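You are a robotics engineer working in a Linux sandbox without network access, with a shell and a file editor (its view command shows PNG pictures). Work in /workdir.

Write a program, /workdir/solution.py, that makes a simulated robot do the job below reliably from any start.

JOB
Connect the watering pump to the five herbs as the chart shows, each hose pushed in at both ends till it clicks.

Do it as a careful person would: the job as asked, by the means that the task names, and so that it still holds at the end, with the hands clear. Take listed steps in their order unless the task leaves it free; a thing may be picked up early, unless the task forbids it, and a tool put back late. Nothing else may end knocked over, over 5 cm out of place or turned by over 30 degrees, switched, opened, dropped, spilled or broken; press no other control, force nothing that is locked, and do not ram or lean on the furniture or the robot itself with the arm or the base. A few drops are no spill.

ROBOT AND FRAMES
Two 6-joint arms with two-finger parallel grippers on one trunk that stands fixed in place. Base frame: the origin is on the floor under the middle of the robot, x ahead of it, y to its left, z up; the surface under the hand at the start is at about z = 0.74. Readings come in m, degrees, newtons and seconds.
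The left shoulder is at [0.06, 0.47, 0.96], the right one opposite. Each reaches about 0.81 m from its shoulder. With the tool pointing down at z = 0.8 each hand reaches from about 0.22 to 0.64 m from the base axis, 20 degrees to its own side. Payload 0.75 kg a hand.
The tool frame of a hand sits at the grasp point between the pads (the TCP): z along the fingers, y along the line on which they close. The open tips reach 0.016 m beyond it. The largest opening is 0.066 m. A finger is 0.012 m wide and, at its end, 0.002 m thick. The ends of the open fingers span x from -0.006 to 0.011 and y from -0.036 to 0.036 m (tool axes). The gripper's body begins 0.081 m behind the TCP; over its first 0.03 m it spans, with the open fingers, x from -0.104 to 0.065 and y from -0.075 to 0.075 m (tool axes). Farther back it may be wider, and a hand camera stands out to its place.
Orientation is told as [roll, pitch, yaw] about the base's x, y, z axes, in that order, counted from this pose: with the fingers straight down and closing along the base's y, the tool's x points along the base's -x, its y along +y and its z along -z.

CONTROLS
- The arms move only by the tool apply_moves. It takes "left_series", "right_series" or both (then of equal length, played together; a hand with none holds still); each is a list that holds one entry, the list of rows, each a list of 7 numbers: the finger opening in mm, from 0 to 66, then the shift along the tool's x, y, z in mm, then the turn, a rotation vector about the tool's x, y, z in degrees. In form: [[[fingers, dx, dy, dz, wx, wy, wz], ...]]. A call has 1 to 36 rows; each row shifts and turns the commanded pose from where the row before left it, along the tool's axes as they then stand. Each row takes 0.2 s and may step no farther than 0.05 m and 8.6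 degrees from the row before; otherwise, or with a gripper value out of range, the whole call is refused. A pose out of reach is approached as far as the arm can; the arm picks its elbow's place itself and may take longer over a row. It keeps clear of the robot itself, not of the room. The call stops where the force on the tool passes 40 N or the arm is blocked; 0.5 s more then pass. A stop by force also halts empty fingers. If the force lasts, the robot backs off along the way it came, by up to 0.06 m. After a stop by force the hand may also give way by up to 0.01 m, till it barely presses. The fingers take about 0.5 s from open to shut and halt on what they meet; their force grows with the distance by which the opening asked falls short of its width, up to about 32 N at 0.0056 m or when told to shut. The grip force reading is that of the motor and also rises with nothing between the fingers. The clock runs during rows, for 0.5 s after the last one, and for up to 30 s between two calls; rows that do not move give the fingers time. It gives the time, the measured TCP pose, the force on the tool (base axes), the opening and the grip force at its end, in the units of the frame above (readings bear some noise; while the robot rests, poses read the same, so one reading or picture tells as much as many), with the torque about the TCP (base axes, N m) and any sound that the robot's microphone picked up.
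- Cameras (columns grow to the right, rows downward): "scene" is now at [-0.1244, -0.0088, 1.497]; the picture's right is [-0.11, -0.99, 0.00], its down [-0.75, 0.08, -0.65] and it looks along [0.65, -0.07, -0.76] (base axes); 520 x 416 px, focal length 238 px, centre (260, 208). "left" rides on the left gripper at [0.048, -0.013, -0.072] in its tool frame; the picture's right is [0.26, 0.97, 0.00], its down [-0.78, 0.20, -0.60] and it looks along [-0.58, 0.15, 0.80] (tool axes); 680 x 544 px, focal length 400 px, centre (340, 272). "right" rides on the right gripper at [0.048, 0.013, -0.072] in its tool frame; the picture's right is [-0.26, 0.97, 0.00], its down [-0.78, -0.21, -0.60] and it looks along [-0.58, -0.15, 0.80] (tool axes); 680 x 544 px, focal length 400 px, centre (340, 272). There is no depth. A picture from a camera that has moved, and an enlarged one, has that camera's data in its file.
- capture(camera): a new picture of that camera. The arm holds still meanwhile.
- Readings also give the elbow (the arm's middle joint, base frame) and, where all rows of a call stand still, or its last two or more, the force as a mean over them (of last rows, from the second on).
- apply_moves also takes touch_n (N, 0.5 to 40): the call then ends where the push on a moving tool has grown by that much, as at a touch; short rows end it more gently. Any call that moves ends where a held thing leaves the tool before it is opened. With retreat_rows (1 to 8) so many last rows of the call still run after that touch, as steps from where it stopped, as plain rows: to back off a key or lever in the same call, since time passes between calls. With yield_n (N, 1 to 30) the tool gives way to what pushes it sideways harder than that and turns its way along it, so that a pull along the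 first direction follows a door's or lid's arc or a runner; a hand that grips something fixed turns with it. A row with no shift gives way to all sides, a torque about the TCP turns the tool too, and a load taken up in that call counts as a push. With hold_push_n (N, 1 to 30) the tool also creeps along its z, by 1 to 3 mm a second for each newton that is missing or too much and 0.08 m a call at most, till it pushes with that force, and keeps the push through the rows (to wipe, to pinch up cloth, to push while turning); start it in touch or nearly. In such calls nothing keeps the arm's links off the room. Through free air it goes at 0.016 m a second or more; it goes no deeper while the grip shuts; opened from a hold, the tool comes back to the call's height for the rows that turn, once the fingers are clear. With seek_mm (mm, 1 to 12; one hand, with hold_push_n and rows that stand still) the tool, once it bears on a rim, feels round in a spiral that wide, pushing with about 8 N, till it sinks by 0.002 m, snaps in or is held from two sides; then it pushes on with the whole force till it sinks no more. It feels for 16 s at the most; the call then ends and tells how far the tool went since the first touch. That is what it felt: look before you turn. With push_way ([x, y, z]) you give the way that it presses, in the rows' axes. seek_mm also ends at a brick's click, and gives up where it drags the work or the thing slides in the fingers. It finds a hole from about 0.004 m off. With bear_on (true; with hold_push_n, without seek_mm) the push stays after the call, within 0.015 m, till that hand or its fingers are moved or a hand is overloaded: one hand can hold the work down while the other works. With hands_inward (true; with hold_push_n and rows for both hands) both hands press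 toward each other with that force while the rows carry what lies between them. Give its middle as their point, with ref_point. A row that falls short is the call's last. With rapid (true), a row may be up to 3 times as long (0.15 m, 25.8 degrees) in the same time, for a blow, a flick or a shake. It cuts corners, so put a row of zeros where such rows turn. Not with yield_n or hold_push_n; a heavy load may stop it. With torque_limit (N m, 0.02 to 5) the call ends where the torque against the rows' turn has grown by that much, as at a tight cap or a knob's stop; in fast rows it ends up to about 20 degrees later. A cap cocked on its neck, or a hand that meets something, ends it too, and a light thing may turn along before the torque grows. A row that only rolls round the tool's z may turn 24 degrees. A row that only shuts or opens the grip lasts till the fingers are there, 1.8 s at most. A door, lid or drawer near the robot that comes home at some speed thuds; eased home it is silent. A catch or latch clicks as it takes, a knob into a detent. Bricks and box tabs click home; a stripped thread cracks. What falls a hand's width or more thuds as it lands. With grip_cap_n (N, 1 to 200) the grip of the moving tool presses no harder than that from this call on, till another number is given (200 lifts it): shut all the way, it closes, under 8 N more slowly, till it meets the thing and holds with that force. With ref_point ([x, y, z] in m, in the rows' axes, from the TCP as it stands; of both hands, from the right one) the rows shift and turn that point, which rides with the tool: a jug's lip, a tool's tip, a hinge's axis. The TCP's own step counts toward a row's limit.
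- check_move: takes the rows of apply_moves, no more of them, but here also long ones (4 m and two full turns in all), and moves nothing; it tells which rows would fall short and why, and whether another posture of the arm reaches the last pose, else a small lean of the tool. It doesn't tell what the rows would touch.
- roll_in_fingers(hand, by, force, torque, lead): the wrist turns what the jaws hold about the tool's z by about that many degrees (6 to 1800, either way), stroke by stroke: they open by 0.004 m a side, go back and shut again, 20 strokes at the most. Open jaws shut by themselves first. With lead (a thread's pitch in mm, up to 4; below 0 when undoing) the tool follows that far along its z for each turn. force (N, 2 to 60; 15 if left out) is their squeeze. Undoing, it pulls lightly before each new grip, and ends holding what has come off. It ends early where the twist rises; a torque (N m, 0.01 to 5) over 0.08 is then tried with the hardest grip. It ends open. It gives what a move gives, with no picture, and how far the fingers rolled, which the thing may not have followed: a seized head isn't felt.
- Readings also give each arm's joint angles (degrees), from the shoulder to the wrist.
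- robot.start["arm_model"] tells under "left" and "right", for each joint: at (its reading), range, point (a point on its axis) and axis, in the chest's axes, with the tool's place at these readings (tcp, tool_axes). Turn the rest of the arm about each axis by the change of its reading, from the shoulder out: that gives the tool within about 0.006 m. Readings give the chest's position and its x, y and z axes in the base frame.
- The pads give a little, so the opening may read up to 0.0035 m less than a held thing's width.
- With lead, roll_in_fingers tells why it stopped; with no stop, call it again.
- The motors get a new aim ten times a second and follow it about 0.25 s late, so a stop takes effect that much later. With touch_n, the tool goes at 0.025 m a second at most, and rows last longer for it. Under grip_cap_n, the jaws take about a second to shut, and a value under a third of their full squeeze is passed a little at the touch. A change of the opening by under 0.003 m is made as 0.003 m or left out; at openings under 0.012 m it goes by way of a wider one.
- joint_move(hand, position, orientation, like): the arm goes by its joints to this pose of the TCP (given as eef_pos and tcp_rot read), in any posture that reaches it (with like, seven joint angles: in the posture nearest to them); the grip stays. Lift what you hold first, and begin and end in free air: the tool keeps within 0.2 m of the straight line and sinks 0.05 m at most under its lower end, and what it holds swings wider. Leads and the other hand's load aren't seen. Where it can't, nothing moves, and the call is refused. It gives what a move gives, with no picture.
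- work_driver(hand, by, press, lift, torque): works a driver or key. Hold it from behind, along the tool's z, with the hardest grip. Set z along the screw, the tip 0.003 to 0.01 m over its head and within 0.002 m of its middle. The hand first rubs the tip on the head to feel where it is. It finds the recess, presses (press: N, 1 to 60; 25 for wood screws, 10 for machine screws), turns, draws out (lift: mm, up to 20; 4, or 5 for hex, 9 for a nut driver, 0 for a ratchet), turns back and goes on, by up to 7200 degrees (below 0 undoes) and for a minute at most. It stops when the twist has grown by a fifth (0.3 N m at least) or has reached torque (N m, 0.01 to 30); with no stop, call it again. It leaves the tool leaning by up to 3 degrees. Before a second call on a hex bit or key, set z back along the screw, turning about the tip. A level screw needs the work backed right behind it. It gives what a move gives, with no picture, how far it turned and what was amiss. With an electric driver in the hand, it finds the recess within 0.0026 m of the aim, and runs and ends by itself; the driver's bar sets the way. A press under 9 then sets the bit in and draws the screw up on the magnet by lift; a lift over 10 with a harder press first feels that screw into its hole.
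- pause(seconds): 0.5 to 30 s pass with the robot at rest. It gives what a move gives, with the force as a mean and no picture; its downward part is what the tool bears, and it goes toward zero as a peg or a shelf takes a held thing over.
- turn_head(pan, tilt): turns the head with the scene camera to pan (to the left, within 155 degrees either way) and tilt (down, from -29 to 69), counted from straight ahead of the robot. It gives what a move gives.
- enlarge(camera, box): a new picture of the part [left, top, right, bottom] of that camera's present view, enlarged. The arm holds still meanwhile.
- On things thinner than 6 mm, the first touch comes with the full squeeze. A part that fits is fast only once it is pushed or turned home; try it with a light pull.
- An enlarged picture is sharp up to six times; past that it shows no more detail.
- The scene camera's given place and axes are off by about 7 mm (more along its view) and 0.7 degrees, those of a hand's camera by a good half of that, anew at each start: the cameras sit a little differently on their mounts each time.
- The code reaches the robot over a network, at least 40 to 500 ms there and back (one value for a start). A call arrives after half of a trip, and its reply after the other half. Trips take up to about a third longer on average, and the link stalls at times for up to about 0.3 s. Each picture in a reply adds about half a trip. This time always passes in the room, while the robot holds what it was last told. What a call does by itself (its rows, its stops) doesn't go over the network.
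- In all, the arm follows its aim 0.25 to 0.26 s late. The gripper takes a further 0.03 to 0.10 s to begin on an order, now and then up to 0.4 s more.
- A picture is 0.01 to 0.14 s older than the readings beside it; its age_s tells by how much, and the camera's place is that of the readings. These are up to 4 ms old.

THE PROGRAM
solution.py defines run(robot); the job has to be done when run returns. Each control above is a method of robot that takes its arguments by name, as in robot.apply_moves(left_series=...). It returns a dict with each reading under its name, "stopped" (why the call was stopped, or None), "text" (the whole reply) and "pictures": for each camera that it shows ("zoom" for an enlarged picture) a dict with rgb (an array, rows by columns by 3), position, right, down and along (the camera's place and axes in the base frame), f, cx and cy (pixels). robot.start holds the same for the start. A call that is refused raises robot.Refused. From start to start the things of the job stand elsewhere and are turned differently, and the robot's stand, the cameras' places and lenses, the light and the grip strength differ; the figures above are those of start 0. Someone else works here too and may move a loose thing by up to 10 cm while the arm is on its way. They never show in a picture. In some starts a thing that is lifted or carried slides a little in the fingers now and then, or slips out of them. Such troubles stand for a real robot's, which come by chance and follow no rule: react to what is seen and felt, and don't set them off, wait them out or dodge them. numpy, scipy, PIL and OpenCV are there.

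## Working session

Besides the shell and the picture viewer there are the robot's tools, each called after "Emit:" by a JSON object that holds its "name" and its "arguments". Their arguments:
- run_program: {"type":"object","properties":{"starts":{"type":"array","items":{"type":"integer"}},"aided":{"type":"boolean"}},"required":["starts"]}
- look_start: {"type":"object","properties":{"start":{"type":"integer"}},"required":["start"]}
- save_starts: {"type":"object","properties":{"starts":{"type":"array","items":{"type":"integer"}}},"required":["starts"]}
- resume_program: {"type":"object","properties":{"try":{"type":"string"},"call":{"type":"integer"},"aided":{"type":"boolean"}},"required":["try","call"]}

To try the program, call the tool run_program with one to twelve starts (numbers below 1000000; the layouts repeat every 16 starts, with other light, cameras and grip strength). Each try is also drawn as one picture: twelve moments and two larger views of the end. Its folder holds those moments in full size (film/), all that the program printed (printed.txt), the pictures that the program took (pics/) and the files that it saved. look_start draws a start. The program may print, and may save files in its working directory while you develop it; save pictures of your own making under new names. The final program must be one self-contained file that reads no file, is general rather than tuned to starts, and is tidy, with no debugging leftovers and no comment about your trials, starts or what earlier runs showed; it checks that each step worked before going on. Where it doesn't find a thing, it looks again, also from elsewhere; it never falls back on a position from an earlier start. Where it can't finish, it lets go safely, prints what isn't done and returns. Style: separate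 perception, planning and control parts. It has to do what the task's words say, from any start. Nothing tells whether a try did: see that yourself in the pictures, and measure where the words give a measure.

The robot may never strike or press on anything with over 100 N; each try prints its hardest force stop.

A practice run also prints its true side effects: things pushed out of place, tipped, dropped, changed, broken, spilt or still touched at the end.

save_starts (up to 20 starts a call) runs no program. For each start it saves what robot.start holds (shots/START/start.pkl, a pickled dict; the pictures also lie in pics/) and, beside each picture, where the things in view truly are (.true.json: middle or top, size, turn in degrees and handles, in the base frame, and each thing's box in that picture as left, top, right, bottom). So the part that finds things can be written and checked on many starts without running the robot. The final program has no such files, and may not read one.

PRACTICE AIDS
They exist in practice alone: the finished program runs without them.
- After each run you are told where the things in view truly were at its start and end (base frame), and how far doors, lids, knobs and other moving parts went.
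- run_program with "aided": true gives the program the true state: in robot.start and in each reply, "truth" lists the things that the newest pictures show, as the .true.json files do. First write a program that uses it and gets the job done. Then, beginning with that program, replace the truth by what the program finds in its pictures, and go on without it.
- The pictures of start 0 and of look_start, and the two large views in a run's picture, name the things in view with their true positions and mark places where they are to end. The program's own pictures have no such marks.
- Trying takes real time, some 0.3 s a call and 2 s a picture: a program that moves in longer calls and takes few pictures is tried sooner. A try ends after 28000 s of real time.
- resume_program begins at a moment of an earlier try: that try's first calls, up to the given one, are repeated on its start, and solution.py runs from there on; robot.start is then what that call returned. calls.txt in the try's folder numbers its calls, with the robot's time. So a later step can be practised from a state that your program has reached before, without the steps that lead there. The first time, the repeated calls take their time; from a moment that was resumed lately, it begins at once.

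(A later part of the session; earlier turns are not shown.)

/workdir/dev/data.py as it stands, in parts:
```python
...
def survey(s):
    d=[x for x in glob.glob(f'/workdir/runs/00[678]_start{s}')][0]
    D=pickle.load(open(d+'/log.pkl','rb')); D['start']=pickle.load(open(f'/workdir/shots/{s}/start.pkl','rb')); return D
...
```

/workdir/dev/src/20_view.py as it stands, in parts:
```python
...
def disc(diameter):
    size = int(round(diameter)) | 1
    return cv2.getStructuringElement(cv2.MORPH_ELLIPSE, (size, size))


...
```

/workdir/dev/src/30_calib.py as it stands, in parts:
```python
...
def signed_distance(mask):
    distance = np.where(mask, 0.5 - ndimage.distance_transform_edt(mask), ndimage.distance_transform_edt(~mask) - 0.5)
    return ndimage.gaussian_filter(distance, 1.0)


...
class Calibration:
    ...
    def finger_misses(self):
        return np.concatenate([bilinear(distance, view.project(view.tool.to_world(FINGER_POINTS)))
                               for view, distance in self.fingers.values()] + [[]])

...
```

```bash
cd /workdir && ls dev dev/src runs | head -100 && cat dev/src/00_head.py dev/src/10_model.py
```

```text
dev:
base.py
build.py
cal0.pkl
cam.py
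data.py
errfit.py
errfit2.py
errfit3.py
errfit4.py
kin.py
m.png
m2.png
mont.py
ortho.py
sfm.py
sheet.py
sol.py
src
t_calib.py
t_finger.py

dev/src:
00_head.py
10_model.py
20_view.py
30_calib.py

runs:
002_start1
003_start0
004_start0
005_start0
006_start13
006_start15
006_start2
007_start0
007_start1
007_start10
007_start11
007_start12
007_start3
007_start4
007_start5
007_start6
007_start7
007_start8
007_start9
008_start14
"""Connect the watering pump to the five herbs as the chart shows.

The hand cameras first calibrate both arms on the wood grain of the table, then
find the sockets and read the chart.  Each plug is picked up, measured between
the fingers, lined up with its socket and pushed in till it clicks.

Parts: geometry, arm model, perception, planning, control, the job.
Lengths are in metres and angles in radians unless a name says otherwise.
"""
import itertools
from dataclasses import dataclass, field

import cv2
import numpy as np
from scipy import ndimage
from scipy.optimize import least_squares, linear_sum_assignment
from scipy.spatial.transform import Rotation

HANDS = ("left", "right")
SIDE = {"left": 1.0, "right": -1.0}
OTHER = {"left": "right", "right": "left"}
UP = np.array([0.0, 0.0, 1.0])
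TABLE_Z = 0.74

# A plug along its axis, counted from the middle of its body toward its tip.
BODY_HALF, BODY_R = 0.013, 0.008
TIP_END, TIP_R = 0.025, 0.0035
CONE_END, CONE_R = -0.024, (0.005, 0.0032)
HOSE_R, HOSE_LENGTH = 0.002, 0.51

# The fronts of the pump and the planters.
SOCKET_Z, SOCKET_R = TABLE_Z + 0.038, 0.0038
OUTLET_PITCH = 0.036
LABEL_RISE, LABEL_SIZE = 0.034, (0.076, 0.024)


# =============================================================== geometry

DOWNWARD = np.diag([-1.0, 1.0, -1.0])


def unit(v):
    return v / np.linalg.norm(v, axis=-1, keepdims=True)


def turn(rotvec):
    """The rotation matrix of a rotation vector."""
    return cv2.Rodrigues(np.asarray(rotvec, float))[0]


def rotvec(matrix):
    return Rotation.from_matrix(matrix).as_rotvec()


def nearest_rotation(matrix):
    u, _, vt = np.linalg.svd(matrix)
    return u @ vt


def tool_rotation(roll_deg, pitch_deg, yaw_deg):
    """The tool's axes (as columns) for an orientation as the robot tells it."""
    return Rotation.from_euler("xyz", [roll_deg, pitch_deg, yaw_deg], degrees=True).as_matrix() @ DOWNWARD


def heading(yaw):
    return np.array([np.cos(yaw), np.sin(yaw), 0.0])


def yaw_of(direction):
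    return float(np.arctan2(direction[1], direction[0]))


@dataclass
class Pose:
    p: np.ndarray
    R: np.ndarray

    def to_world(self, points):
        return np.asarray(points) @ self.R.T + self.p

    def to_local(self, points):
        return (np.asarray(points) - self.p) @ self.R

    def shifted(self, shift):
        return Pose(self.p + shift, self.R)

    def toward(self, other, share):
        """The pose that lies this share of the way to another."""
        return Pose(self.p + share * (other.p - self.p), self.R @ turn(share * rotvec(self.R.T @ other.R)))

    def steps_to(self, other, step, step_turn):
        far = np.linalg.norm(other.p - self.p) / step
        turned = np.linalg.norm(rotvec(self.R.T @ other.R)) / step_turn
        count = max(1, int(np.ceil(max(far, turned))))
        return [self.toward(other, (i + 1) / count) for i in range(count)]


# ============================================================== arm model

JOINTS = [0, 1, 3, 4, 5, 6]


def camera_pose(picture):
    axes = np.stack([picture["right"], picture["down"], picture["along"]], axis=1)
    return Pose(np.array(picture["position"], float), nearest_rotation(axes))


class ArmModel:
    """One arm's kinematics, both as its motors read it and as it truly stands.

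    `error` holds what the readings leave out: six joint offsets, the tilt and
    shift of the arm's foot, and the shift and turn of the camera on its mount.
    """
    OFFSET, FOOT_TILT, FOOT_SHIFT, CAMERA_SHIFT, CAMERA_TURN = (
        slice(0, 6), slice(6, 8), slice(8, 11), slice(11, 14), slice(14, 17))
    ERROR_SPREAD = np.array([0.035] * 6 + [0.008] * 2 + [0.0015] * 3 + [0.004] * 3 + [0.007] * 3)

    def __init__(self, start, hand):
        told = start["arm_model"][hand]
        chest = np.array(start["chest position"], float)
        self.hand = hand
        self.home = np.radians(told["at"])[JOINTS]
        self.limits = np.radians(told["range"])[JOINTS]
        self.points = np.array(told["point"])[JOINTS] + chest
        self.axes = unit(np.array(told["axis"])[JOINTS])
        self.tool = Pose(told["tcp"] + chest, nearest_rotation(np.array(told["tool_axes"]).T))
        camera = camera_pose(start["pictures"][hand])
        self.mount = Pose(self.tool.to_local(camera.p), self.tool.R.T @ camera.R)
        self.error = np.zeros(len(self.ERROR_SPREAD))

    def chain(self, q):
        """The tool's pose as read, and a point on each joint's axis, and these axes."""
        rotation, shift = np.eye(3), np.zeros(3)
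        points, axes = np.empty((6, 3)), np.empty((6, 3))
        for i in range(6):
            points[i], axes[i] = rotation @ self.points[i] + shift, rotation @ self.axes[i]
            rotation = rotation @ turn(self.axes[i] * (q[i] - self.home[i]))
            shift = points[i] - rotation @ self.points[i]
        return Pose(rotation @ self.tool.p + shift, rotation @ self.tool.R), points, axes

    def read_pose(self, q):
        return self.chain(q)[0]

    def jacobian(self, q):
        pose, points, axes = self.chain(q)
        return np.vstack([np.cross(axes, pose.p - points).T, axes.T])

    def solve_read(self, goal, seed, damping=1e-6):
        """The joint readings nearest to `seed` at which the tool reads `goal`."""
        q = np.array(seed, float)
        for _ in range(25):
            pose, points, axes = self.chain(q)
            miss = np.r_[goal.p - pose.p, rotvec(goal.R @ pose.R.T)]
            if np.abs(miss).max() < 2e-6:
                break
            jac = np.vstack([np.cross(axes, pose.p - points).T, axes.T])
            step = np.linalg.solve(jac.T @ jac + damping * np.eye(6), jac.T @ miss)
            q += step * min(1.0, 0.3 / max(np.abs(step).max(), 1e-9))
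        return q

    def foot(self):
        tilt = turn(np.r_[self.error[self.FOOT_TILT], 0.0])
        return Pose(self.points[1] - tilt @ self.points[1] + self.error[self.FOOT_SHIFT], tilt)

    def true_pose(self, q):
        pose, foot = self.read_pose(q + self.error[self.OFFSET]), self.foot()
        return Pose(foot.to_world(pose.p), foot.R @ pose.R)

    def solve_true(self, goal, seed):
        """The joint readings nearest to `seed` at which the tool truly stands at `goal`."""
        foot, offset = self.foot(), self.error[self.OFFSET]
        return self.solve_read(Pose(foot.to_local(goal.p), foot.R.T @ goal.R), seed + offset) - offset

    def true_mount(self):
        return Pose(self.mount.p + self.error[self.CAMERA_SHIFT], turn(self.error[self.CAMERA_TURN]) @ self.mount.R)

    def true_camera(self, q):
        tool, mount = self.true_pose(q), self.true_mount()
        return Pose(tool.to_world(mount.p), tool.R @ mount.R)

    def joints_of_picture(self, picture, seed):
        camera = camera_pose(picture)
        rotation = camera.R @ self.mount.R.T
        return self.solve_read(Pose(camera.p - rotation @ self.mount.p, rotation), seed, damping=1e-4)
```

```bash
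cd /workdir && cat dev/src/20_view.py dev/src/30_calib.py dev/build.py dev/data.py dev/t_calib.py
```

```text
# ================================================= perception: pictures

class View:
    """A picture from a hand's camera, placed by the arm's model."""

    def __init__(self, model, picture, seed):
        self.model = model
        self.rgb = np.ascontiguousarray(picture["rgb"])
        self.f = float(picture["f"])
        self.centre = np.array([picture["cx"], picture["cy"]], float) - 0.5
        self.q = model.joints_of_picture(picture, seed)
        self.clear = np.ones(self.rgb.shape[:2], np.uint8)
        self.place()

    def place(self):
        self.tool, self.camera = self.model.true_pose(self.q), self.model.true_camera(self.q)

    def project(self, points):
        local = self.camera.to_local(points)
        return self.centre + self.f * local[..., :2] / np.maximum(local[..., 2:], 1e-4)

    def rays(self, pixels):
        flat = (np.asarray(pixels, float) - self.centre) / self.f
        return unit(np.concatenate([flat, np.ones_like(flat[..., :1])], axis=-1)) @ self.camera.R.T

    def on_plane(self, pixels, origin, normal):
        rays = self.rays(pixels)
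        return self.camera.p + rays * ((origin - self.camera.p) @ normal / (rays @ normal))[..., None]

    def on_level(self, pixels, z):
        return self.on_plane(pixels, z * UP, UP)

    def sample(self, image, points):
        """The values of an image of this view at a grid of points in the room."""
        pixels = np.clip(self.project(points), -9999, 9999).astype(np.float32)
        return cv2.remap(image, pixels[..., 0], pixels[..., 1], cv2.INTER_LINEAR)

    def flatten(self, sheet):
        """The picture as it falls on a sheet, and where on the sheet it shows anything."""
        return self.sample(self.rgb, sheet.points), self.sample(self.clear * 255, sheet.points) == 255


class Sheet:
    """A rectangle in the room with a grid of pixels on it."""

    def __init__(self, corner, right, down, size, pixel):
        self.corner, self.right, self.down, self.pixel = corner, right, down, pixel
        self.shape = (int(round(size[1] / pixel)), int(round(size[0] / pixel)))
        rows, columns = np.indices(self.shape)
        self.points = self.at(np.stack([columns, rows], axis=-1)).astype(np.float32)

    def at(self, pixels):
        pixels = np.asarray(pixels, float) * self.pixel
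        return self.corner + pixels[..., :1] * self.right + pixels[..., 1:] * self.down

    def pixels(self, points):
        shift = np.asarray(points) - self.corner
        return np.stack([shift @ self.right, shift @ self.down], axis=-1) / self.pixel


def table_sheet(z, pixel):
    """The part of the table before the robot, seen from above."""
    return Sheet(np.array([0.66, 0.66, z]), np.array([0.0, -1.0, 0.0]), np.array([-1.0, 0.0, 0.0]),
                 (1.32, 0.52), pixel)


def disc(diameter):
    size = int(round(diameter)) | 1
    return cv2.getStructuringElement(cv2.MORPH_ELLIPSE, (size, size))


def grey(rgb):
    return cv2.cvtColor(rgb, cv2.COLOR_RGB2GRAY)


def bilinear(image, pixels):
    return ndimage.map_coordinates(image, [pixels[..., 1], pixels[..., 0]], order=1, mode="nearest")


# ============================================== perception: calibration

# Points (tool axes, y toward the finger's own side) on the outline of an open finger.
FINGER_OUTLINE = np.zeros((6, 3))


def finger_silhouette(views):
    """The open fingers: what stays dark in all the pictures of one hand."""
    level = np.percentile([view.rgb[..., 0] for view in views], 75, axis=0).astype(np.float32)
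    level = cv2.GaussianBlur(level, (0, 0), 0.7)
    dark, light = np.percentile(level, [15, 70])
    parts, count = ndimage.label(cv2.morphologyEx((level < (dark + light) / 2).astype(np.uint8),
                                                  cv2.MORPH_OPEN, disc(3)))
    sizes = np.bincount(parts.ravel(), minlength=count + 1)
    sizes[0] = 0
    return np.isin(parts, np.flatnonzero(sizes > 0.03 * level.size))


def signed_distance(mask):
    distance = np.where(mask, 0.5 - ndimage.distance_transform_edt(mask), ndimage.distance_transform_edt(~mask) - 0.5)
    return ndimage.gaussian_filter(distance, 1.0)


def wood_mask(rgb):
    red, green, blue = np.moveaxis(cv2.blur(rgb, (3, 3)).astype(np.float32) + 1.0, -1, 0)
    return (red > 60) & (green > 0.62 * red) & (green < 0.99 * red) & (blue < 0.85 * green) & (blue > 0.33 * green)


class Grain:
    """The marks in the table's wood that one view shows."""

    def __init__(self, view, sheet):
        rgb, seen = view.flatten(sheet)
        steep = unit(view.camera.p - sheet.points)[..., 2] > 0.42
        usable = cv2.erode((seen & steep & wood_mask(rgb)).astype(np.uint8), disc(7))
        level, weight = np.log(grey(rgb) + 20.0).astype(np.float32), usable.astype(np.float32)
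        mean = cv2.GaussianBlur(level * weight, (0, 0), 10) / (cv2.GaussianBlur(weight, (0, 0), 10) + 1e-4)
        image = np.clip(128 + 700 * (level - mean) * weight, 0, 255).astype(np.uint8)
        sift = cv2.SIFT_create(2500, contrastThreshold=0.02, edgeThreshold=14, enable_precise_upscale=True)
        found = list({k.pt: k for k in sift.detect(image, cv2.erode(usable, disc(7)))}.values())
        for keypoint in found:
            keypoint.angle = 0
        self.view, self.places = view, np.zeros((0, 2), np.float32)
        if len(found) >= 20:
            found, looks = sift.compute(image, found)
            self.looks = np.sqrt(looks / (looks.sum(axis=1, keepdims=True) + 1e-6))
            self.places = np.float32([k.pt for k in found])
            self.pixels = view.project(sheet.at(self.places))

    def shared_with(self, other, radius):
        """The pixels in both views of the marks that they share, or None."""
        here, there = self.places, other.places
        if not len(here) or not len(there):
            return None
        likeness = self.looks @ other.looks.T
        for axis in (0, 1):
            likeness[np.abs(here[:, None, axis] - there[:, axis]) > radius] = 0
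        rows, best = np.arange(len(here)), likeness.argmax(axis=1)
        mutual, top = likeness.argmax(axis=0)[best] == rows, likeness[rows, best]
        likeness[rows, best] = 0
        good = np.flatnonzero(mutual & (top > 0.85) & (1 - top < 0.7 * (1 - likeness.max(axis=1))))
        if len(good) < 14:
            return None
        _, agree = cv2.findHomography(here[good], there[best[good]], cv2.RANSAC, 1.3)
        if agree is None or agree.sum() < 14:
            return None
        good = good[agree.ravel() > 0]
        good = good[np.linspace(0, len(good) - 1, min(len(good), 60)).astype(int)]
        return self.pixels[good], other.pixels[best[good]]


class Calibration:
    """Finds the arms' errors from things that must lie at one place in all pictures."""

    def __init__(self, models):
        self.models = models
        self.sheet = table_sheet(TABLE_Z, 0.0008)
        self.grains, self.pairs, self.fingers = [], [], {}

    def add_grain(self, view, radius):
        grain = Grain(view, self.sheet)
        for other in self.grains:
            shared = grain.shared_with(other, radius / self.sheet.pixel)
            if shared is not None:
                self.pairs.append((view, shared[0], other.view, shared[1]))
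        self.grains.append(grain)

    def grain_misses(self):
        return np.concatenate([(a.on_level(here, TABLE_Z) - b.on_level(there, TABLE_Z))[:, :2]
                               for a, here, b, there in self.pairs])

    def finger_misses(self):
        return np.concatenate([bilinear(distance, view.project(view.tool.to_world(FINGER_POINTS)))
                               for view, distance in self.fingers.values()] + [[]])

    def adopt(self, errors):
        for model, error in zip(self.models.values(), np.split(errors, len(self.models))):
            model.error = error
        for grain in self.grains:
            grain.view.place()

    def solve(self):
        """Fit both arms' errors; gives the median miss that is left."""
        spread = np.tile(ArmModel.ERROR_SPREAD, len(self.models))

        def misses(scaled):
            self.adopt(scaled * spread)
            return np.r_[self.grain_misses().ravel() / 0.0006, self.finger_misses() / 0.5, scaled]

        scaled = np.concatenate([model.error for model in self.models.values()]) / spread
        for outlier, rounds in ((20.0, 6), (1.0, 10)):
            scaled = least_squares(misses, scaled, loss="soft_l1", f_scale=outlier, max_nfev=rounds, ftol=1e-4).x
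        self.adopt(scaled * spread)
        return float(np.median(np.linalg.norm(self.grain_misses(), axis=1)))

import glob,sys
src=''.join(open(f).read() for f in sorted(glob.glob('/workdir/dev/src/*.py')))
open('/workdir/dev/sol.py','w').write(src)
if len(sys.argv)>1:
    extra=open(sys.argv[1]).read() if sys.argv[1]!='final' else ''
    open('/workdir/solution.py','w').write(src+extra)
import glob,pickle,numpy as np
def survey(s):
    d=[x for x in glob.glob(f'/workdir/runs/00[678]_start{s}')][0]
    D=pickle.load(open(d+'/log.pkl','rb')); D['start']=pickle.load(open(f'/workdir/shots/{s}/start.pkl','rb')); return D
def truth_plugs(D):
    out={}
    for e in D['log']:
        for t in e['truth'] or []:
            if 'plug' in t['name']: out[(t['name'].split()[0],tuple(t['centre']))]=t
    return out
import sys,time; sys.path.insert(0,'/workdir/dev')
from sol import *; from data import *
import sol
np.set_printoptions(precision=2,suppress=True,linewidth=200)
def views_of(D,models):
    return [View(models[e['cam']],e['pic'],np.radians(e['r'][e['cam']+'_joint angles'])[JOINTS]) for e in D['log']]
def calib(s):
    D=survey(s); models={h:ArmModel(D['start'],h) for h in HANDS}; V=views_of(D,models); C=Calibration(models); sil={}
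    for h in HANDS:
        vs=[v for v in V if v.model.hand==h]; sil[h]=finger_silhouette(vs)
        for v in vs: v.clear=cv2.erode((~sil[h]).astype(np.uint8),disc(7))
    t=time.time()
    for v in V: C.add_grain(v,0.06)
    t1=time.time(); m=C.solve()
    cnt=[sum(len(p[1]) for p in C.pairs if v in (p[0],p[2])) for v in V]
    print(s,'miss %.2f'%(m*1000),'t %.1f %.1f'%(t1-t,time.time()-t1),len(C.pairs),'cross',sum(p[0].model is not p[2].model for p in C.pairs),cnt)
    return D,models,V,C,sil
if __name__=='__main__':
    out={}
    for s in range(16):
        D,models,V,C,sil=calib(s); out[s]=({h:models[h].error for h in HANDS},sil)
        if s==0:
            for h in HANDS: e=models[h].error; print(np.degrees(e[:8]),e[8:14]*1000,np.degrees(e[14:]),models[h].mount.p*1000)
    pickle.dump(out,open('/workdir/dev/cal0.pkl','wb'))
```

```bash
cd /workdir && cat dev/base.py solution.py | head -220; cat dev/sheet.py
```

```text
import numpy as np, cv2, pickle, time
from scipy.spatial.transform import Rotation as Rot
R0 = np.diag([-1.0, 1.0, -1.0])
def rpy2R(rpy): return Rot.from_euler('xyz', rpy, degrees=True).as_matrix() @ R0
def R2rpy(R): return Rot.from_matrix(R @ R0.T).as_euler('xyz', degrees=True)
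def pose(r, h): return np.array(r[h+'_eef_pos'], float), rpy2R(r[h+'_tcp_rot'])
def rows_to(p, R, p1, R1, grip, step=0.04, turn=8.0):
    rv = Rot.from_matrix(R.T @ R1).as_rotvec()
    n = int(max(1, np.ceil(np.linalg.norm(p1-p)/step), np.ceil(np.degrees(np.linalg.norm(rv))/turn)))
    rows = []
    for i in range(n):
        Ri = R @ Rot.from_rotvec(rv*i/n).as_matrix()
        rows.append([float(grip), *map(float, Ri.T @ (p1-p)/n*1000), *map(float, np.degrees(rv)/n)])
    return rows
def short(r, h):
    return f"t={r['time']} {h} p={r[h+'_eef_pos']} rot={r[h+'_tcp_rot']} F={r[h+'_wrist_force']} w={r[h+'_grip_width']} gf={r[h+'_grasp_force']} q={r[h+'_joint angles']} stop={r['stopped']}"
class Dev:
    def __init__(s, robot):
        s.robot=robot; s.r=robot.start; s.cmd={h: pose(s.r,h) for h in ('left','right')}; s.log=[]; s.grip={'left':66,'right':66}
    def go(s,h,p,rpy,grip=None,step=0.04,wait=0,quiet=False,**k):
        p=np.array(p,float); R=rpy2R(rpy) if np.ndim(rpy)==1 else rpy
        if grip is not None: s.grip[h]=grip
        rows=rows_to(*s.cmd[h],p,R,s.grip[h],step)+[[s.grip[h],0,0,0,0,0,0]]*wait
        for i in range(0,len(rows),36):
            s.r=s.robot.apply_moves(**{h+'_series':[rows[i:i+36]]},**k)
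        s.cmd[h]=(p,R)
        if not quiet: print('cmd',p.round(4),R2rpy(R).round(1),short(s.r,h))
        extra=[l for l in s.r['text'].split('\n') if not l.startswith(('left','right','chest','head','time'))]
        if extra: print('   >>',extra)
        return s.r
    def snap(s,h,box=None):
        c=s.robot.capture(camera=h) if box is None else s.robot.enlarge(camera=h,box=box)
        pic=list(c['pictures'].values())[0]
        s.log.append(dict(cam=h,pic=pic,truth=c.get('truth'),r={k:v for k,v in s.r.items() if k not in('pictures','truth')},cmd=dict(s.cmd)))
        return c
    def save(s): pickle.dump(dict(log=s.log,model=s.robot.start.get('arm_model')),open('log.pkl','wb'))
import numpy as np, cv2, pickle, time
from scipy.spatial.transform import Rotation as Rot
R0 = np.diag([-1.0, 1.0, -1.0])
def rpy2R(rpy): return Rot.from_euler('xyz', rpy, degrees=True).as_matrix() @ R0
def R2rpy(R): return Rot.from_matrix(R @ R0.T).as_euler('xyz', degrees=True)
def pose(r, h): return np.array(r[h+'_eef_pos'], float), rpy2R(r[h+'_tcp_rot'])
def rows_to(p, R, p1, R1, grip, step=0.04, turn=8.0):
    rv = Rot.from_matrix(R.T @ R1).as_rotvec()
    n = int(max(1, np.ceil(np.linalg.norm(p1-p)/step), np.ceil(np.degrees(np.linalg.norm(rv))/turn)))
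    rows = []
    for i in range(n):
        Ri = R @ Rot.from_rotvec(rv*i/n).as_matrix()
        rows.append([float(grip), *map(float, Ri.T @ (p1-p)/n*1000), *map(float, np.degrees(rv)/n)])
    return rows
def short(r, h):
    return f"t={r['time']} {h} p={r[h+'_eef_pos']} rot={r[h+'_tcp_rot']} F={r[h+'_wrist_force']} w={r[h+'_grip_width']} gf={r[h+'_grasp_force']} q={r[h+'_joint angles']} stop={r['stopped']}"
class Dev:
    def __init__(s, robot):
        s.robot=robot; s.r=robot.start; s.cmd={h: pose(s.r,h) for h in ('left','right')}; s.log=[]; s.grip={'left':66,'right':66}
    def go(s,h,p,rpy,grip=None,step=0.04,wait=0,quiet=False,**k):
        p=np.array(p,float); R=rpy2R(rpy) if np.ndim(rpy)==1 else rpy
        if grip is not None: s.grip[h]=grip
        rows=rows_to(*s.cmd[h],p,R,s.grip[h],step)+[[s.grip[h],0,0,0,0,0,0]]*wait
        for i in range(0,len(rows),36):
            s.r=s.robot.apply_moves(**{h+'_series':[rows[i:i+36]]},**k)
        s.cmd[h]=(p,R)
        if not quiet: print('cmd',p.round(4),R2rpy(R).round(1),short(s.r,h))
        extra=[l for l in s.r['text'].split('\n') if not l.startswith(('left','right','chest','head','time'))]
        if extra: print('   >>',extra)
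        return s.r
    def snap(s,h,box=None):
        c=s.robot.capture(camera=h) if box is None else s.robot.enlarge(camera=h,box=box)
        pic=list(c['pictures'].values())[0]
        s.log.append(dict(cam=h,pic=pic,truth=c.get('truth'),r={k:v for k,v in s.r.items() if k not in('pictures','truth')},cmd=dict(s.cmd)))
        return c
    def save(s): pickle.dump(dict(log=s.log,model=s.robot.start.get('arm_model')),open('log.pkl','wb'))
POSES=[((0.30,0.10,0.98),(0,0,-15)),((0.28,0.05,0.90),(-10,-20,10)),((0.28,0.22,0.90),(15,-20,-20)),((0.30,0.25,0.90),(0,-10,90)),
((0.30,0.15,0.95),(0,10,50)),((0.36,0.12,0.98),(0,30,0)),((0.36,0.38,0.98),(0,30,0)),((0.30,0.36,0.98),(0,0,0))]
def run(robot):
    d=Dev(robot)
    d.go('right',[0.3,-0.42,1.02],[0,0,0],quiet=True)
    for h,sg in (('left',1),('right',-1)):
        for p,r in POSES:
            d.go(h,np.array(p)*[1,sg,1],np.array(r)*[sg,1,sg],quiet=True); d.snap(h)
        d.go(h,[0.3,0.42*sg,1.02],[0,0,0],quiet=True)
    d.save()
import sys, cv2, numpy as np, glob, os
def sheet(files, cols=3, scale=1.0, out='/workdir/dev/m.png', flip=True):
    ims=[]
    for f in files:
        im=cv2.imread(f)
        if flip and ('left' in f or 'right' in f): im=im[::-1,::-1].copy()
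        im=cv2.resize(im,(int(680*scale),int(544*scale)),interpolation=cv2.INTER_AREA)
        cv2.putText(im,os.path.basename(f)[:-4],(5,20),0,0.6,(0,255,255),2)
        ims.append(im)
    while len(ims)%cols: ims.append(np.zeros_like(ims[0]))
    cv2.imwrite(out,np.vstack([np.hstack(ims[i:i+cols]) for i in range(0,len(ims),cols)]))
if __name__=='__main__':
    cols=int(sys.argv[1]); sc=float(sys.argv[2])
    sheet(sys.argv[3:],cols,sc)
```

```bash
cd /workdir && ls runs/007_start0 runs/007_start0/pics && python3 dev/sheet.py 4 0.55 $(ls runs/007_start0/pics/*.png | grep -v scene | tail -16) && python3 - <<'E'
import sys; sys.path.insert(0,'dev')
from data import *
D=survey(0)
for t in D['log'][0]['truth']: print(t)
print(D['start']['arm_model']['left'])
E
```

```text
runs/007_start0:
calls.txt
film
film.png
log.pkl
pics
printed.txt
solution.py

runs/007_start0/pics:
000_left.json
000_left.png
000_right.json
000_right.png
000_scene.json
000_scene.png
003_left.json
003_left.png
006_left.json
006_left.png
008_left.json
008_left.png
011_left.json
011_left.png
013_left.json
013_left.png
016_left.json
016_left.png
018_left.json
018_left.png
020_left.json
020_left.png
024_right.json
024_right.png
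027_right.json
027_right.png
029_right.json
029_right.png
032_right.json
032_right.png
034_right.json
034_right.png
037_right.json
037_right.png
039_right.json
039_right.png
042_right.json
042_right.png
{'name': 'red hose', 'centre': [0.392, 0.049, 0.744], 'corners': [[0.439, -0.199, 0.748], [0.348, 0.297, 0.748], [0.348, 0.297, 0.748], [0.439, -0.199, 0.748]], 'top_z': 0.748}
{'name': 'red plug', 'centre': [0.351, 0.32, 0.748], 'size': [0.016, 0.016, 0.049], 'yaw': 5.0, 'tilt': 90, 'foot_top_z': [0.74, 0.756]}
{'name': 'red plug', 'centre': [0.438, -0.221, 0.748], 'size': [0.016, 0.016, 0.049], 'yaw': 19.0, 'tilt': 90, 'foot_top_z': [0.74, 0.756]}
{'name': 'blue hose', 'centre': [0.219, 0.039, 0.743], 'corners': [[0.223, -0.217, 0.748], [0.216, 0.295, 0.748], [0.216, 0.295, 0.748], [0.223, -0.217, 0.748]], 'top_z': 0.748}
{'name': 'blue plug', 'centre': [0.224, -0.239, 0.748], 'size': [0.016, 0.016, 0.049], 'yaw': 34.0, 'tilt': 90, 'foot_top_z': [0.74, 0.756]}
{'name': 'yellow hose', 'centre': [0.319, -0.089, 0.743], 'corners': [[0.331, -0.345, 0.748], [0.306, 0.166, 0.748], [0.306, 0.166, 0.748], [0.331, -0.345, 0.748]], 'top_z': 0.748}
{'name': 'yellow plug', 'centre': [0.305, 0.189, 0.748], 'size': [0.016, 0.016, 0.049], 'yaw': 18.0, 'tilt': 90, 'foot_top_z': [0.74, 0.756]}
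{'name': 'yellow plug', 'centre': [0.333, -0.368, 0.748], 'size': [0.016, 0.016, 0.049], 'yaw': 26.0, 'tilt': 90, 'foot_top_z': [0.74, 0.756]}
{'name': 'black hose', 'centre': [0.38, -0.028, 0.743], 'corners': [[0.389, -0.282, 0.748], [0.393, 0.225, 0.748], [0.393, 0.225, 0.748], [0.389, -0.282, 0.748]], 'top_z': 0.748}
{'name': 'black plug', 'centre': [0.392, 0.248, 0.748], 'size': [0.016, 0.016, 0.049], 'yaw': 27.0, 'tilt': 90, 'foot_top_z': [0.74, 0.756]}
{'name': 'black plug', 'centre': [0.391, -0.304, 0.748], 'size': [0.016, 0.016, 0.049], 'yaw': 19.0, 'tilt': 90, 'foot_top_z': [0.74, 0.756]}
{'name': 'green hose', 'centre': [0.252, -0.039, 0.743], 'corners': [[0.259, 0.217, 0.748], [0.259, 0.217, 0.748], [0.245, -0.295, 0.748], [0.245, -0.295, 0.748]], 'top_z': 0.748}
{'name': 'green plug', 'centre': [0.259, 0.24, 0.748], 'size': [0.016, 0.016, 0.049], 'yaw': 17.0, 'tilt': 90, 'foot_top_z': [0.74, 0.756]}
{'name': 'green plug', 'centre': [0.245, -0.317, 0.748], 'size': [0.016, 0.016, 0.049], 'yaw': 15.0, 'tilt': 90, 'foot_top_z': [0.74, 0.756]}
{'at': [60.06, 12.95, 0.0, 69.69, 0.04, 98.65, 59.77], 'range': [[-175.0, 175.0], [-104.0, 70.0], [0.0, 0.0], [2.0, 178.0], [-175.0, 175.0], [-105.0, 126.0], [-175.0, 175.0]], 'point': [[0.06, 0.47, -0.0481], [0.06, 0.47, 0.0], [0.06, 0.47, 0.0], [0.1225, 0.3615, 0.279], [0.2215, 0.1896, 0.3047], [0.271, 0.1036, 0.3175], [0.2697, 0.1056, 0.2127]], 'axis': [[0.0, 0.0, -1.0], [0.8666, 0.499, 0.0], [0.0, 0.0, 0.0], [0.8666, 0.499, 0.0], [-0.4949, 0.8594, -0.1281], [0.8666, 0.499, -0.0006], [0.0118, -0.0192, 0.9997]], 'slides': [False, False, False, False, False, False, False], 'tcp': [0.2687, 0.1075, 0.1178], 'tool_axes': [[-0.9999, 0.0043, 0.0111], [0.0045, 0.9998, 0.0191], [-0.011, 0.0192, -0.9998]]}
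```

View /workdir/dev/m.png

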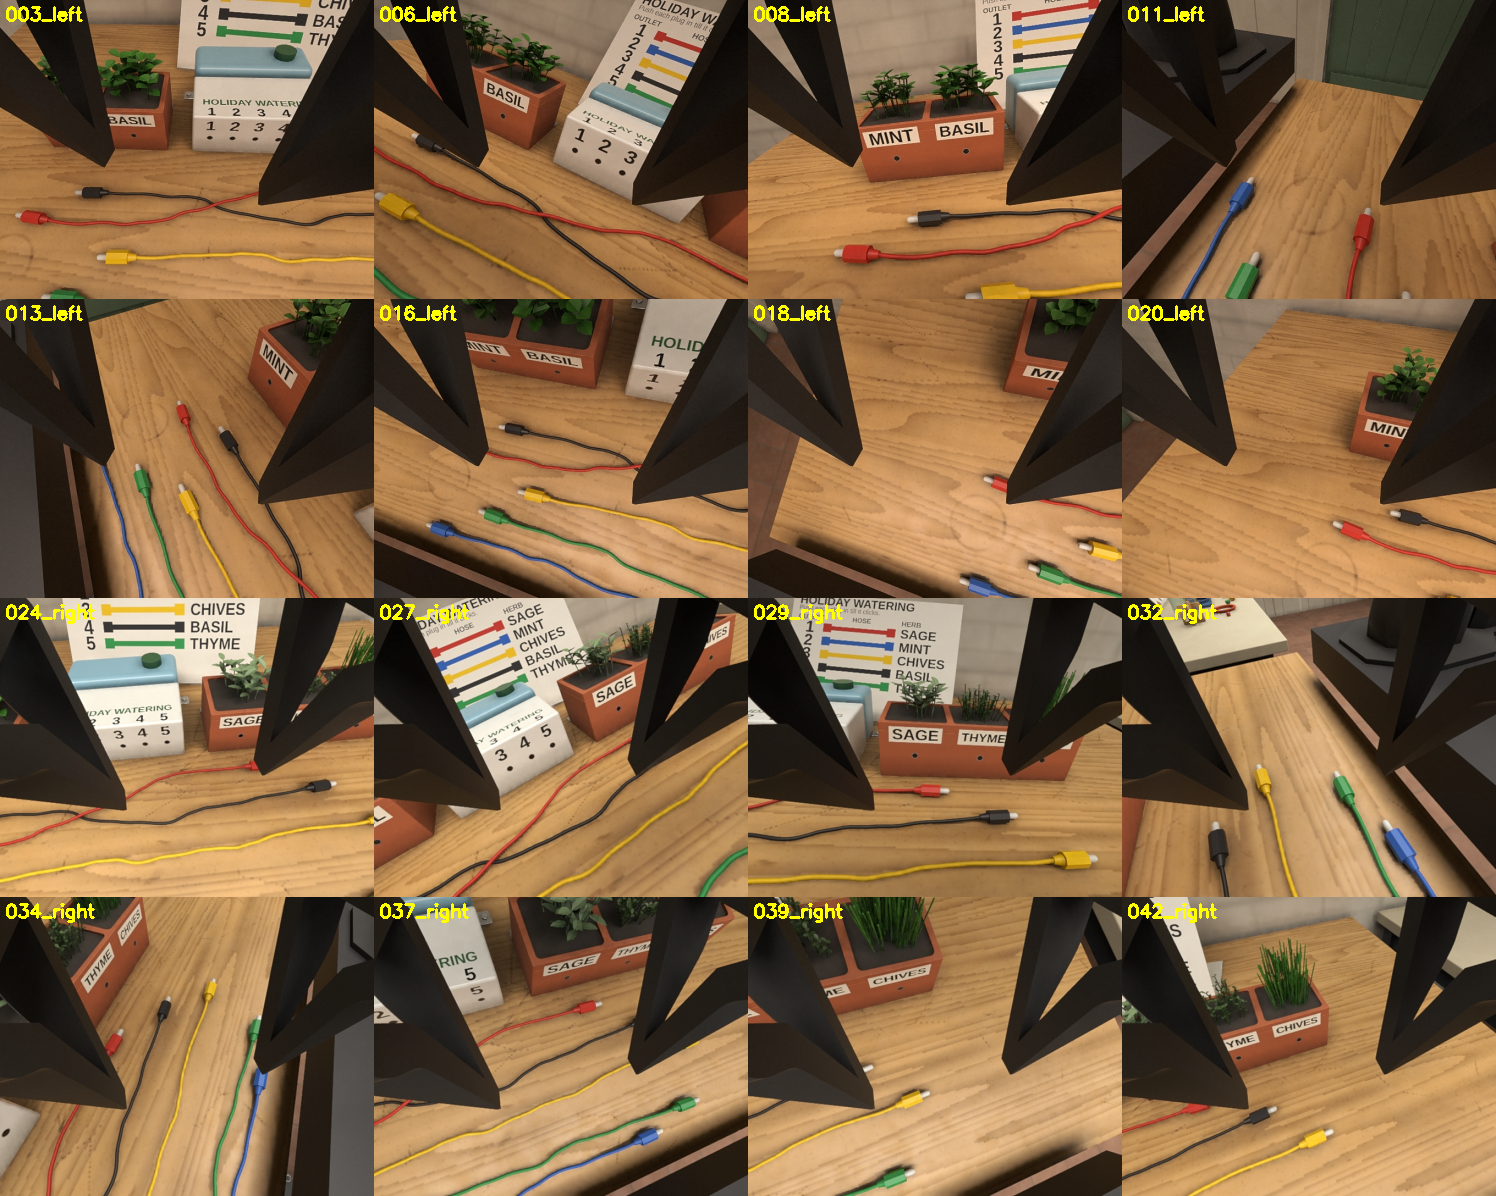

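View /workdir/start0/pics/000_scene.png

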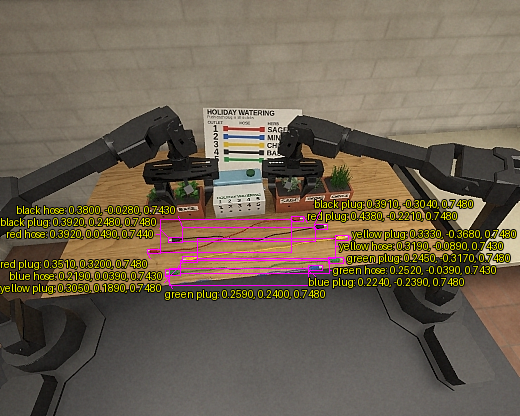

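```bash
cd /workdir && python3 - <<'E'
import re
p='dev/src/30_calib.py'; s=open(p).read()
s=s.replace('''# Points (tool axes, y toward the finger's own side) on the outline of an open finger.
FINGER_OUTLINE = np.zeros((6, 3))
''','''# Points (tool axes) on the outlines of the two open fingers, near their ends.
FINGER_OUTLINE = np.array([[0.00099, 0.03314, 0.01638], [0.00599, 0.03314, 0.01636], [-0.00315, 0.03357, 0.01168],
                           [-0.0097, 0.0353, -0.00714], [0.00923, 0.03619, 0.01274], [0.01146, 0.04083, 0.0019]])
FINGER_POINTS = np.vstack([FINGER_OUTLINE, FINGER_OUTLINE * [1, -1, 1]])
''')
open(p,'w').write(s)
p='dev/t_calib.py'; s=open(p).read()
s=s.replace("        for v in vs: v.clear=cv2.erode((~sil[h]).astype(np.uint8),disc(7))\n","        for v in vs: v.clear=cv2.erode((~sil[h]).astype(np.uint8),disc(7))\n        C.fingers[h]=(vs[0],signed_distance(sil[h]))\n")
s=s.replace("cnt)\n","'fing',np.abs(C.finger_misses()).round(1).max(), np.abs(C.finger_misses()).mean().round(2))\n").replace("cal0.pkl","cal1.pkl")
open(p,'w').write(s)
E
python3 dev/build.py && time python3 dev/t_calib.py
```

```text
0 miss 0.43 t 8.7 2.3 67 cross 15 fing 5.8 2.62
[-0.39 -0.02 -0.17 -1.1   1.36  3.18  0.03  0.12] [ 0.   -0.8  -0.3   0.64 -1.73  6.3 ] [ 0.37 -0.25 -0.19] [ 49.44 -13.23 -72.32]
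[ 0.79  0.44  0.14 -0.37 -2.42  6.34 -0.16 -0.53] [-0.    0.8   1.27  2.95  2.16 -6.72] [-0.27 -0.34 -0.94] [ 48.74  11.87 -71.47]
1 miss 0.44 t 9.5 1.8 70 cross 16 fing 3.7 0.88
2 miss 0.42 t 9.3 2.0 67 cross 15 fing 3.0 1.2
3 miss 0.43 t 8.9 2.4 69 cross 16 fing 2.4 0.87
4 miss 0.56 t 9.4 1.7 63 cross 10 fing 2.4 1.24
5 miss 0.49 t 9.6 1.8 65 cross 14 fing 6.1 1.95
6 miss 0.47 t 8.9 1.6 65 cross 13 fing 4.8 1.91
7 miss 0.41 t 8.7 1.8 68 cross 16 fing 2.2 0.69
8 miss 0.41 t 9.1 1.8 65 cross 12 fing 2.5 0.92
9 miss 0.54 t 8.9 1.6 63 cross 11 fing 3.3 1.02
10 miss 0.44 t 9.0 2.0 69 cross 16 fing 4.0 1.87
11 miss 0.47 t 9.3 1.8 63 cross 11 fing 5.2 2.08
12 miss 0.53 t 8.8 2.0 67 cross 15 fing 5.6 2.8
13 miss 0.43 t 9.8 1.6 66 cross 13 fing 2.8 1.07
14 miss 0.46 t 9.3 1.6 61 cross 9 fing 2.9 1.51
15 miss 0.44 t 8.6 1.7 62 cross 11 fing 4.0 1.44
real	2m58.273s
user	4m31.664s
sys	0m5.854s
```

```bash
cd /workdir && cat dev/t_finger.py
```

```text
from t_calib import *
import scipy.sparse as sp
out=pickle.load(open('cal0.pkl','rb')); S=[]
for s in range(16):
    D=survey(s)
    for h in HANDS:
        m=ArmModel(D['start'],h); m.error=out[s][0][h]; S.append((m.true_mount(),signed_distance(out[s][1][h])))
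def pts(g):
    A=g[0:3]; B=g[3:6]; dA=unit(np.array([g[6],g[7],-1])); dB=unit(np.array([g[8],g[9],-1])); B1=B+[0,.0015,0]
    P=np.array([A*.75+B*.25,A*.25+B*.75,A+.005*dA,A+.025*dA,B1+.004*dB,B1+.016*dB])
    return P,np.vstack([P,P*[1,-1,1]])
def res(x):
    P=pts(x[:10])[1]; r=[]
    for i,(M,dist) in enumerate(S):
        y=x[10+6*i:16+6*i]; L=(P-M.p-y[:3])@(turn(y[3:])@M.R); uv=np.array([339.5,271.5])+400.5*L[:,:2]/L[:,2:]
        r.append(np.r_[bilinear(dist,uv)/.4,y[:3]/.001,y[3:]/np.array([.002,.002,.007])])
    return np.concatenate(r+[[(x[1]-x[4])/1e-5]])
# initial corners by back-projection on the planes y=+-0.033
M=S[0][0]
def bp(u,v,y): d=M.R@np.array([(u-339.5)/400.5,(v-271.5)/400.5,1]); return M.p+d*(y-M.p[1])/d[1]
for u,v,y in ((209,211,-.033),(210.5,171.5,-.033),(471.5,271.5,.033),(490,240,.033)): print(bp(u,v,y)*1000)
x=np.r_[-.004,.033,.014,.008,.033,.016,-.3,0,.4,.3,np.zeros(6*32)]
s=least_squares(res,x,x_scale=np.r_[[.001]*6,[.05]*4,[.001]*192],max_nfev=40,loss='soft_l1')
print(s.x[:6]*1000,s.x[6:10]); r=res(s.x)[:-1].reshape(32,18); print('px',r[:,:12].std(0)*.4,r[:,:12].mean(0)*.4)
y=s.x[10:].reshape(32,6); print('t',y[::2,:3].mean(0)*1000,y[1::2,:3].mean(0)*1000,y[:,:3].std(0)*1000,'r',np.degrees(y[:,3:].std(0)))
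print(pts(s.x)[0].round(5).tolist())
```

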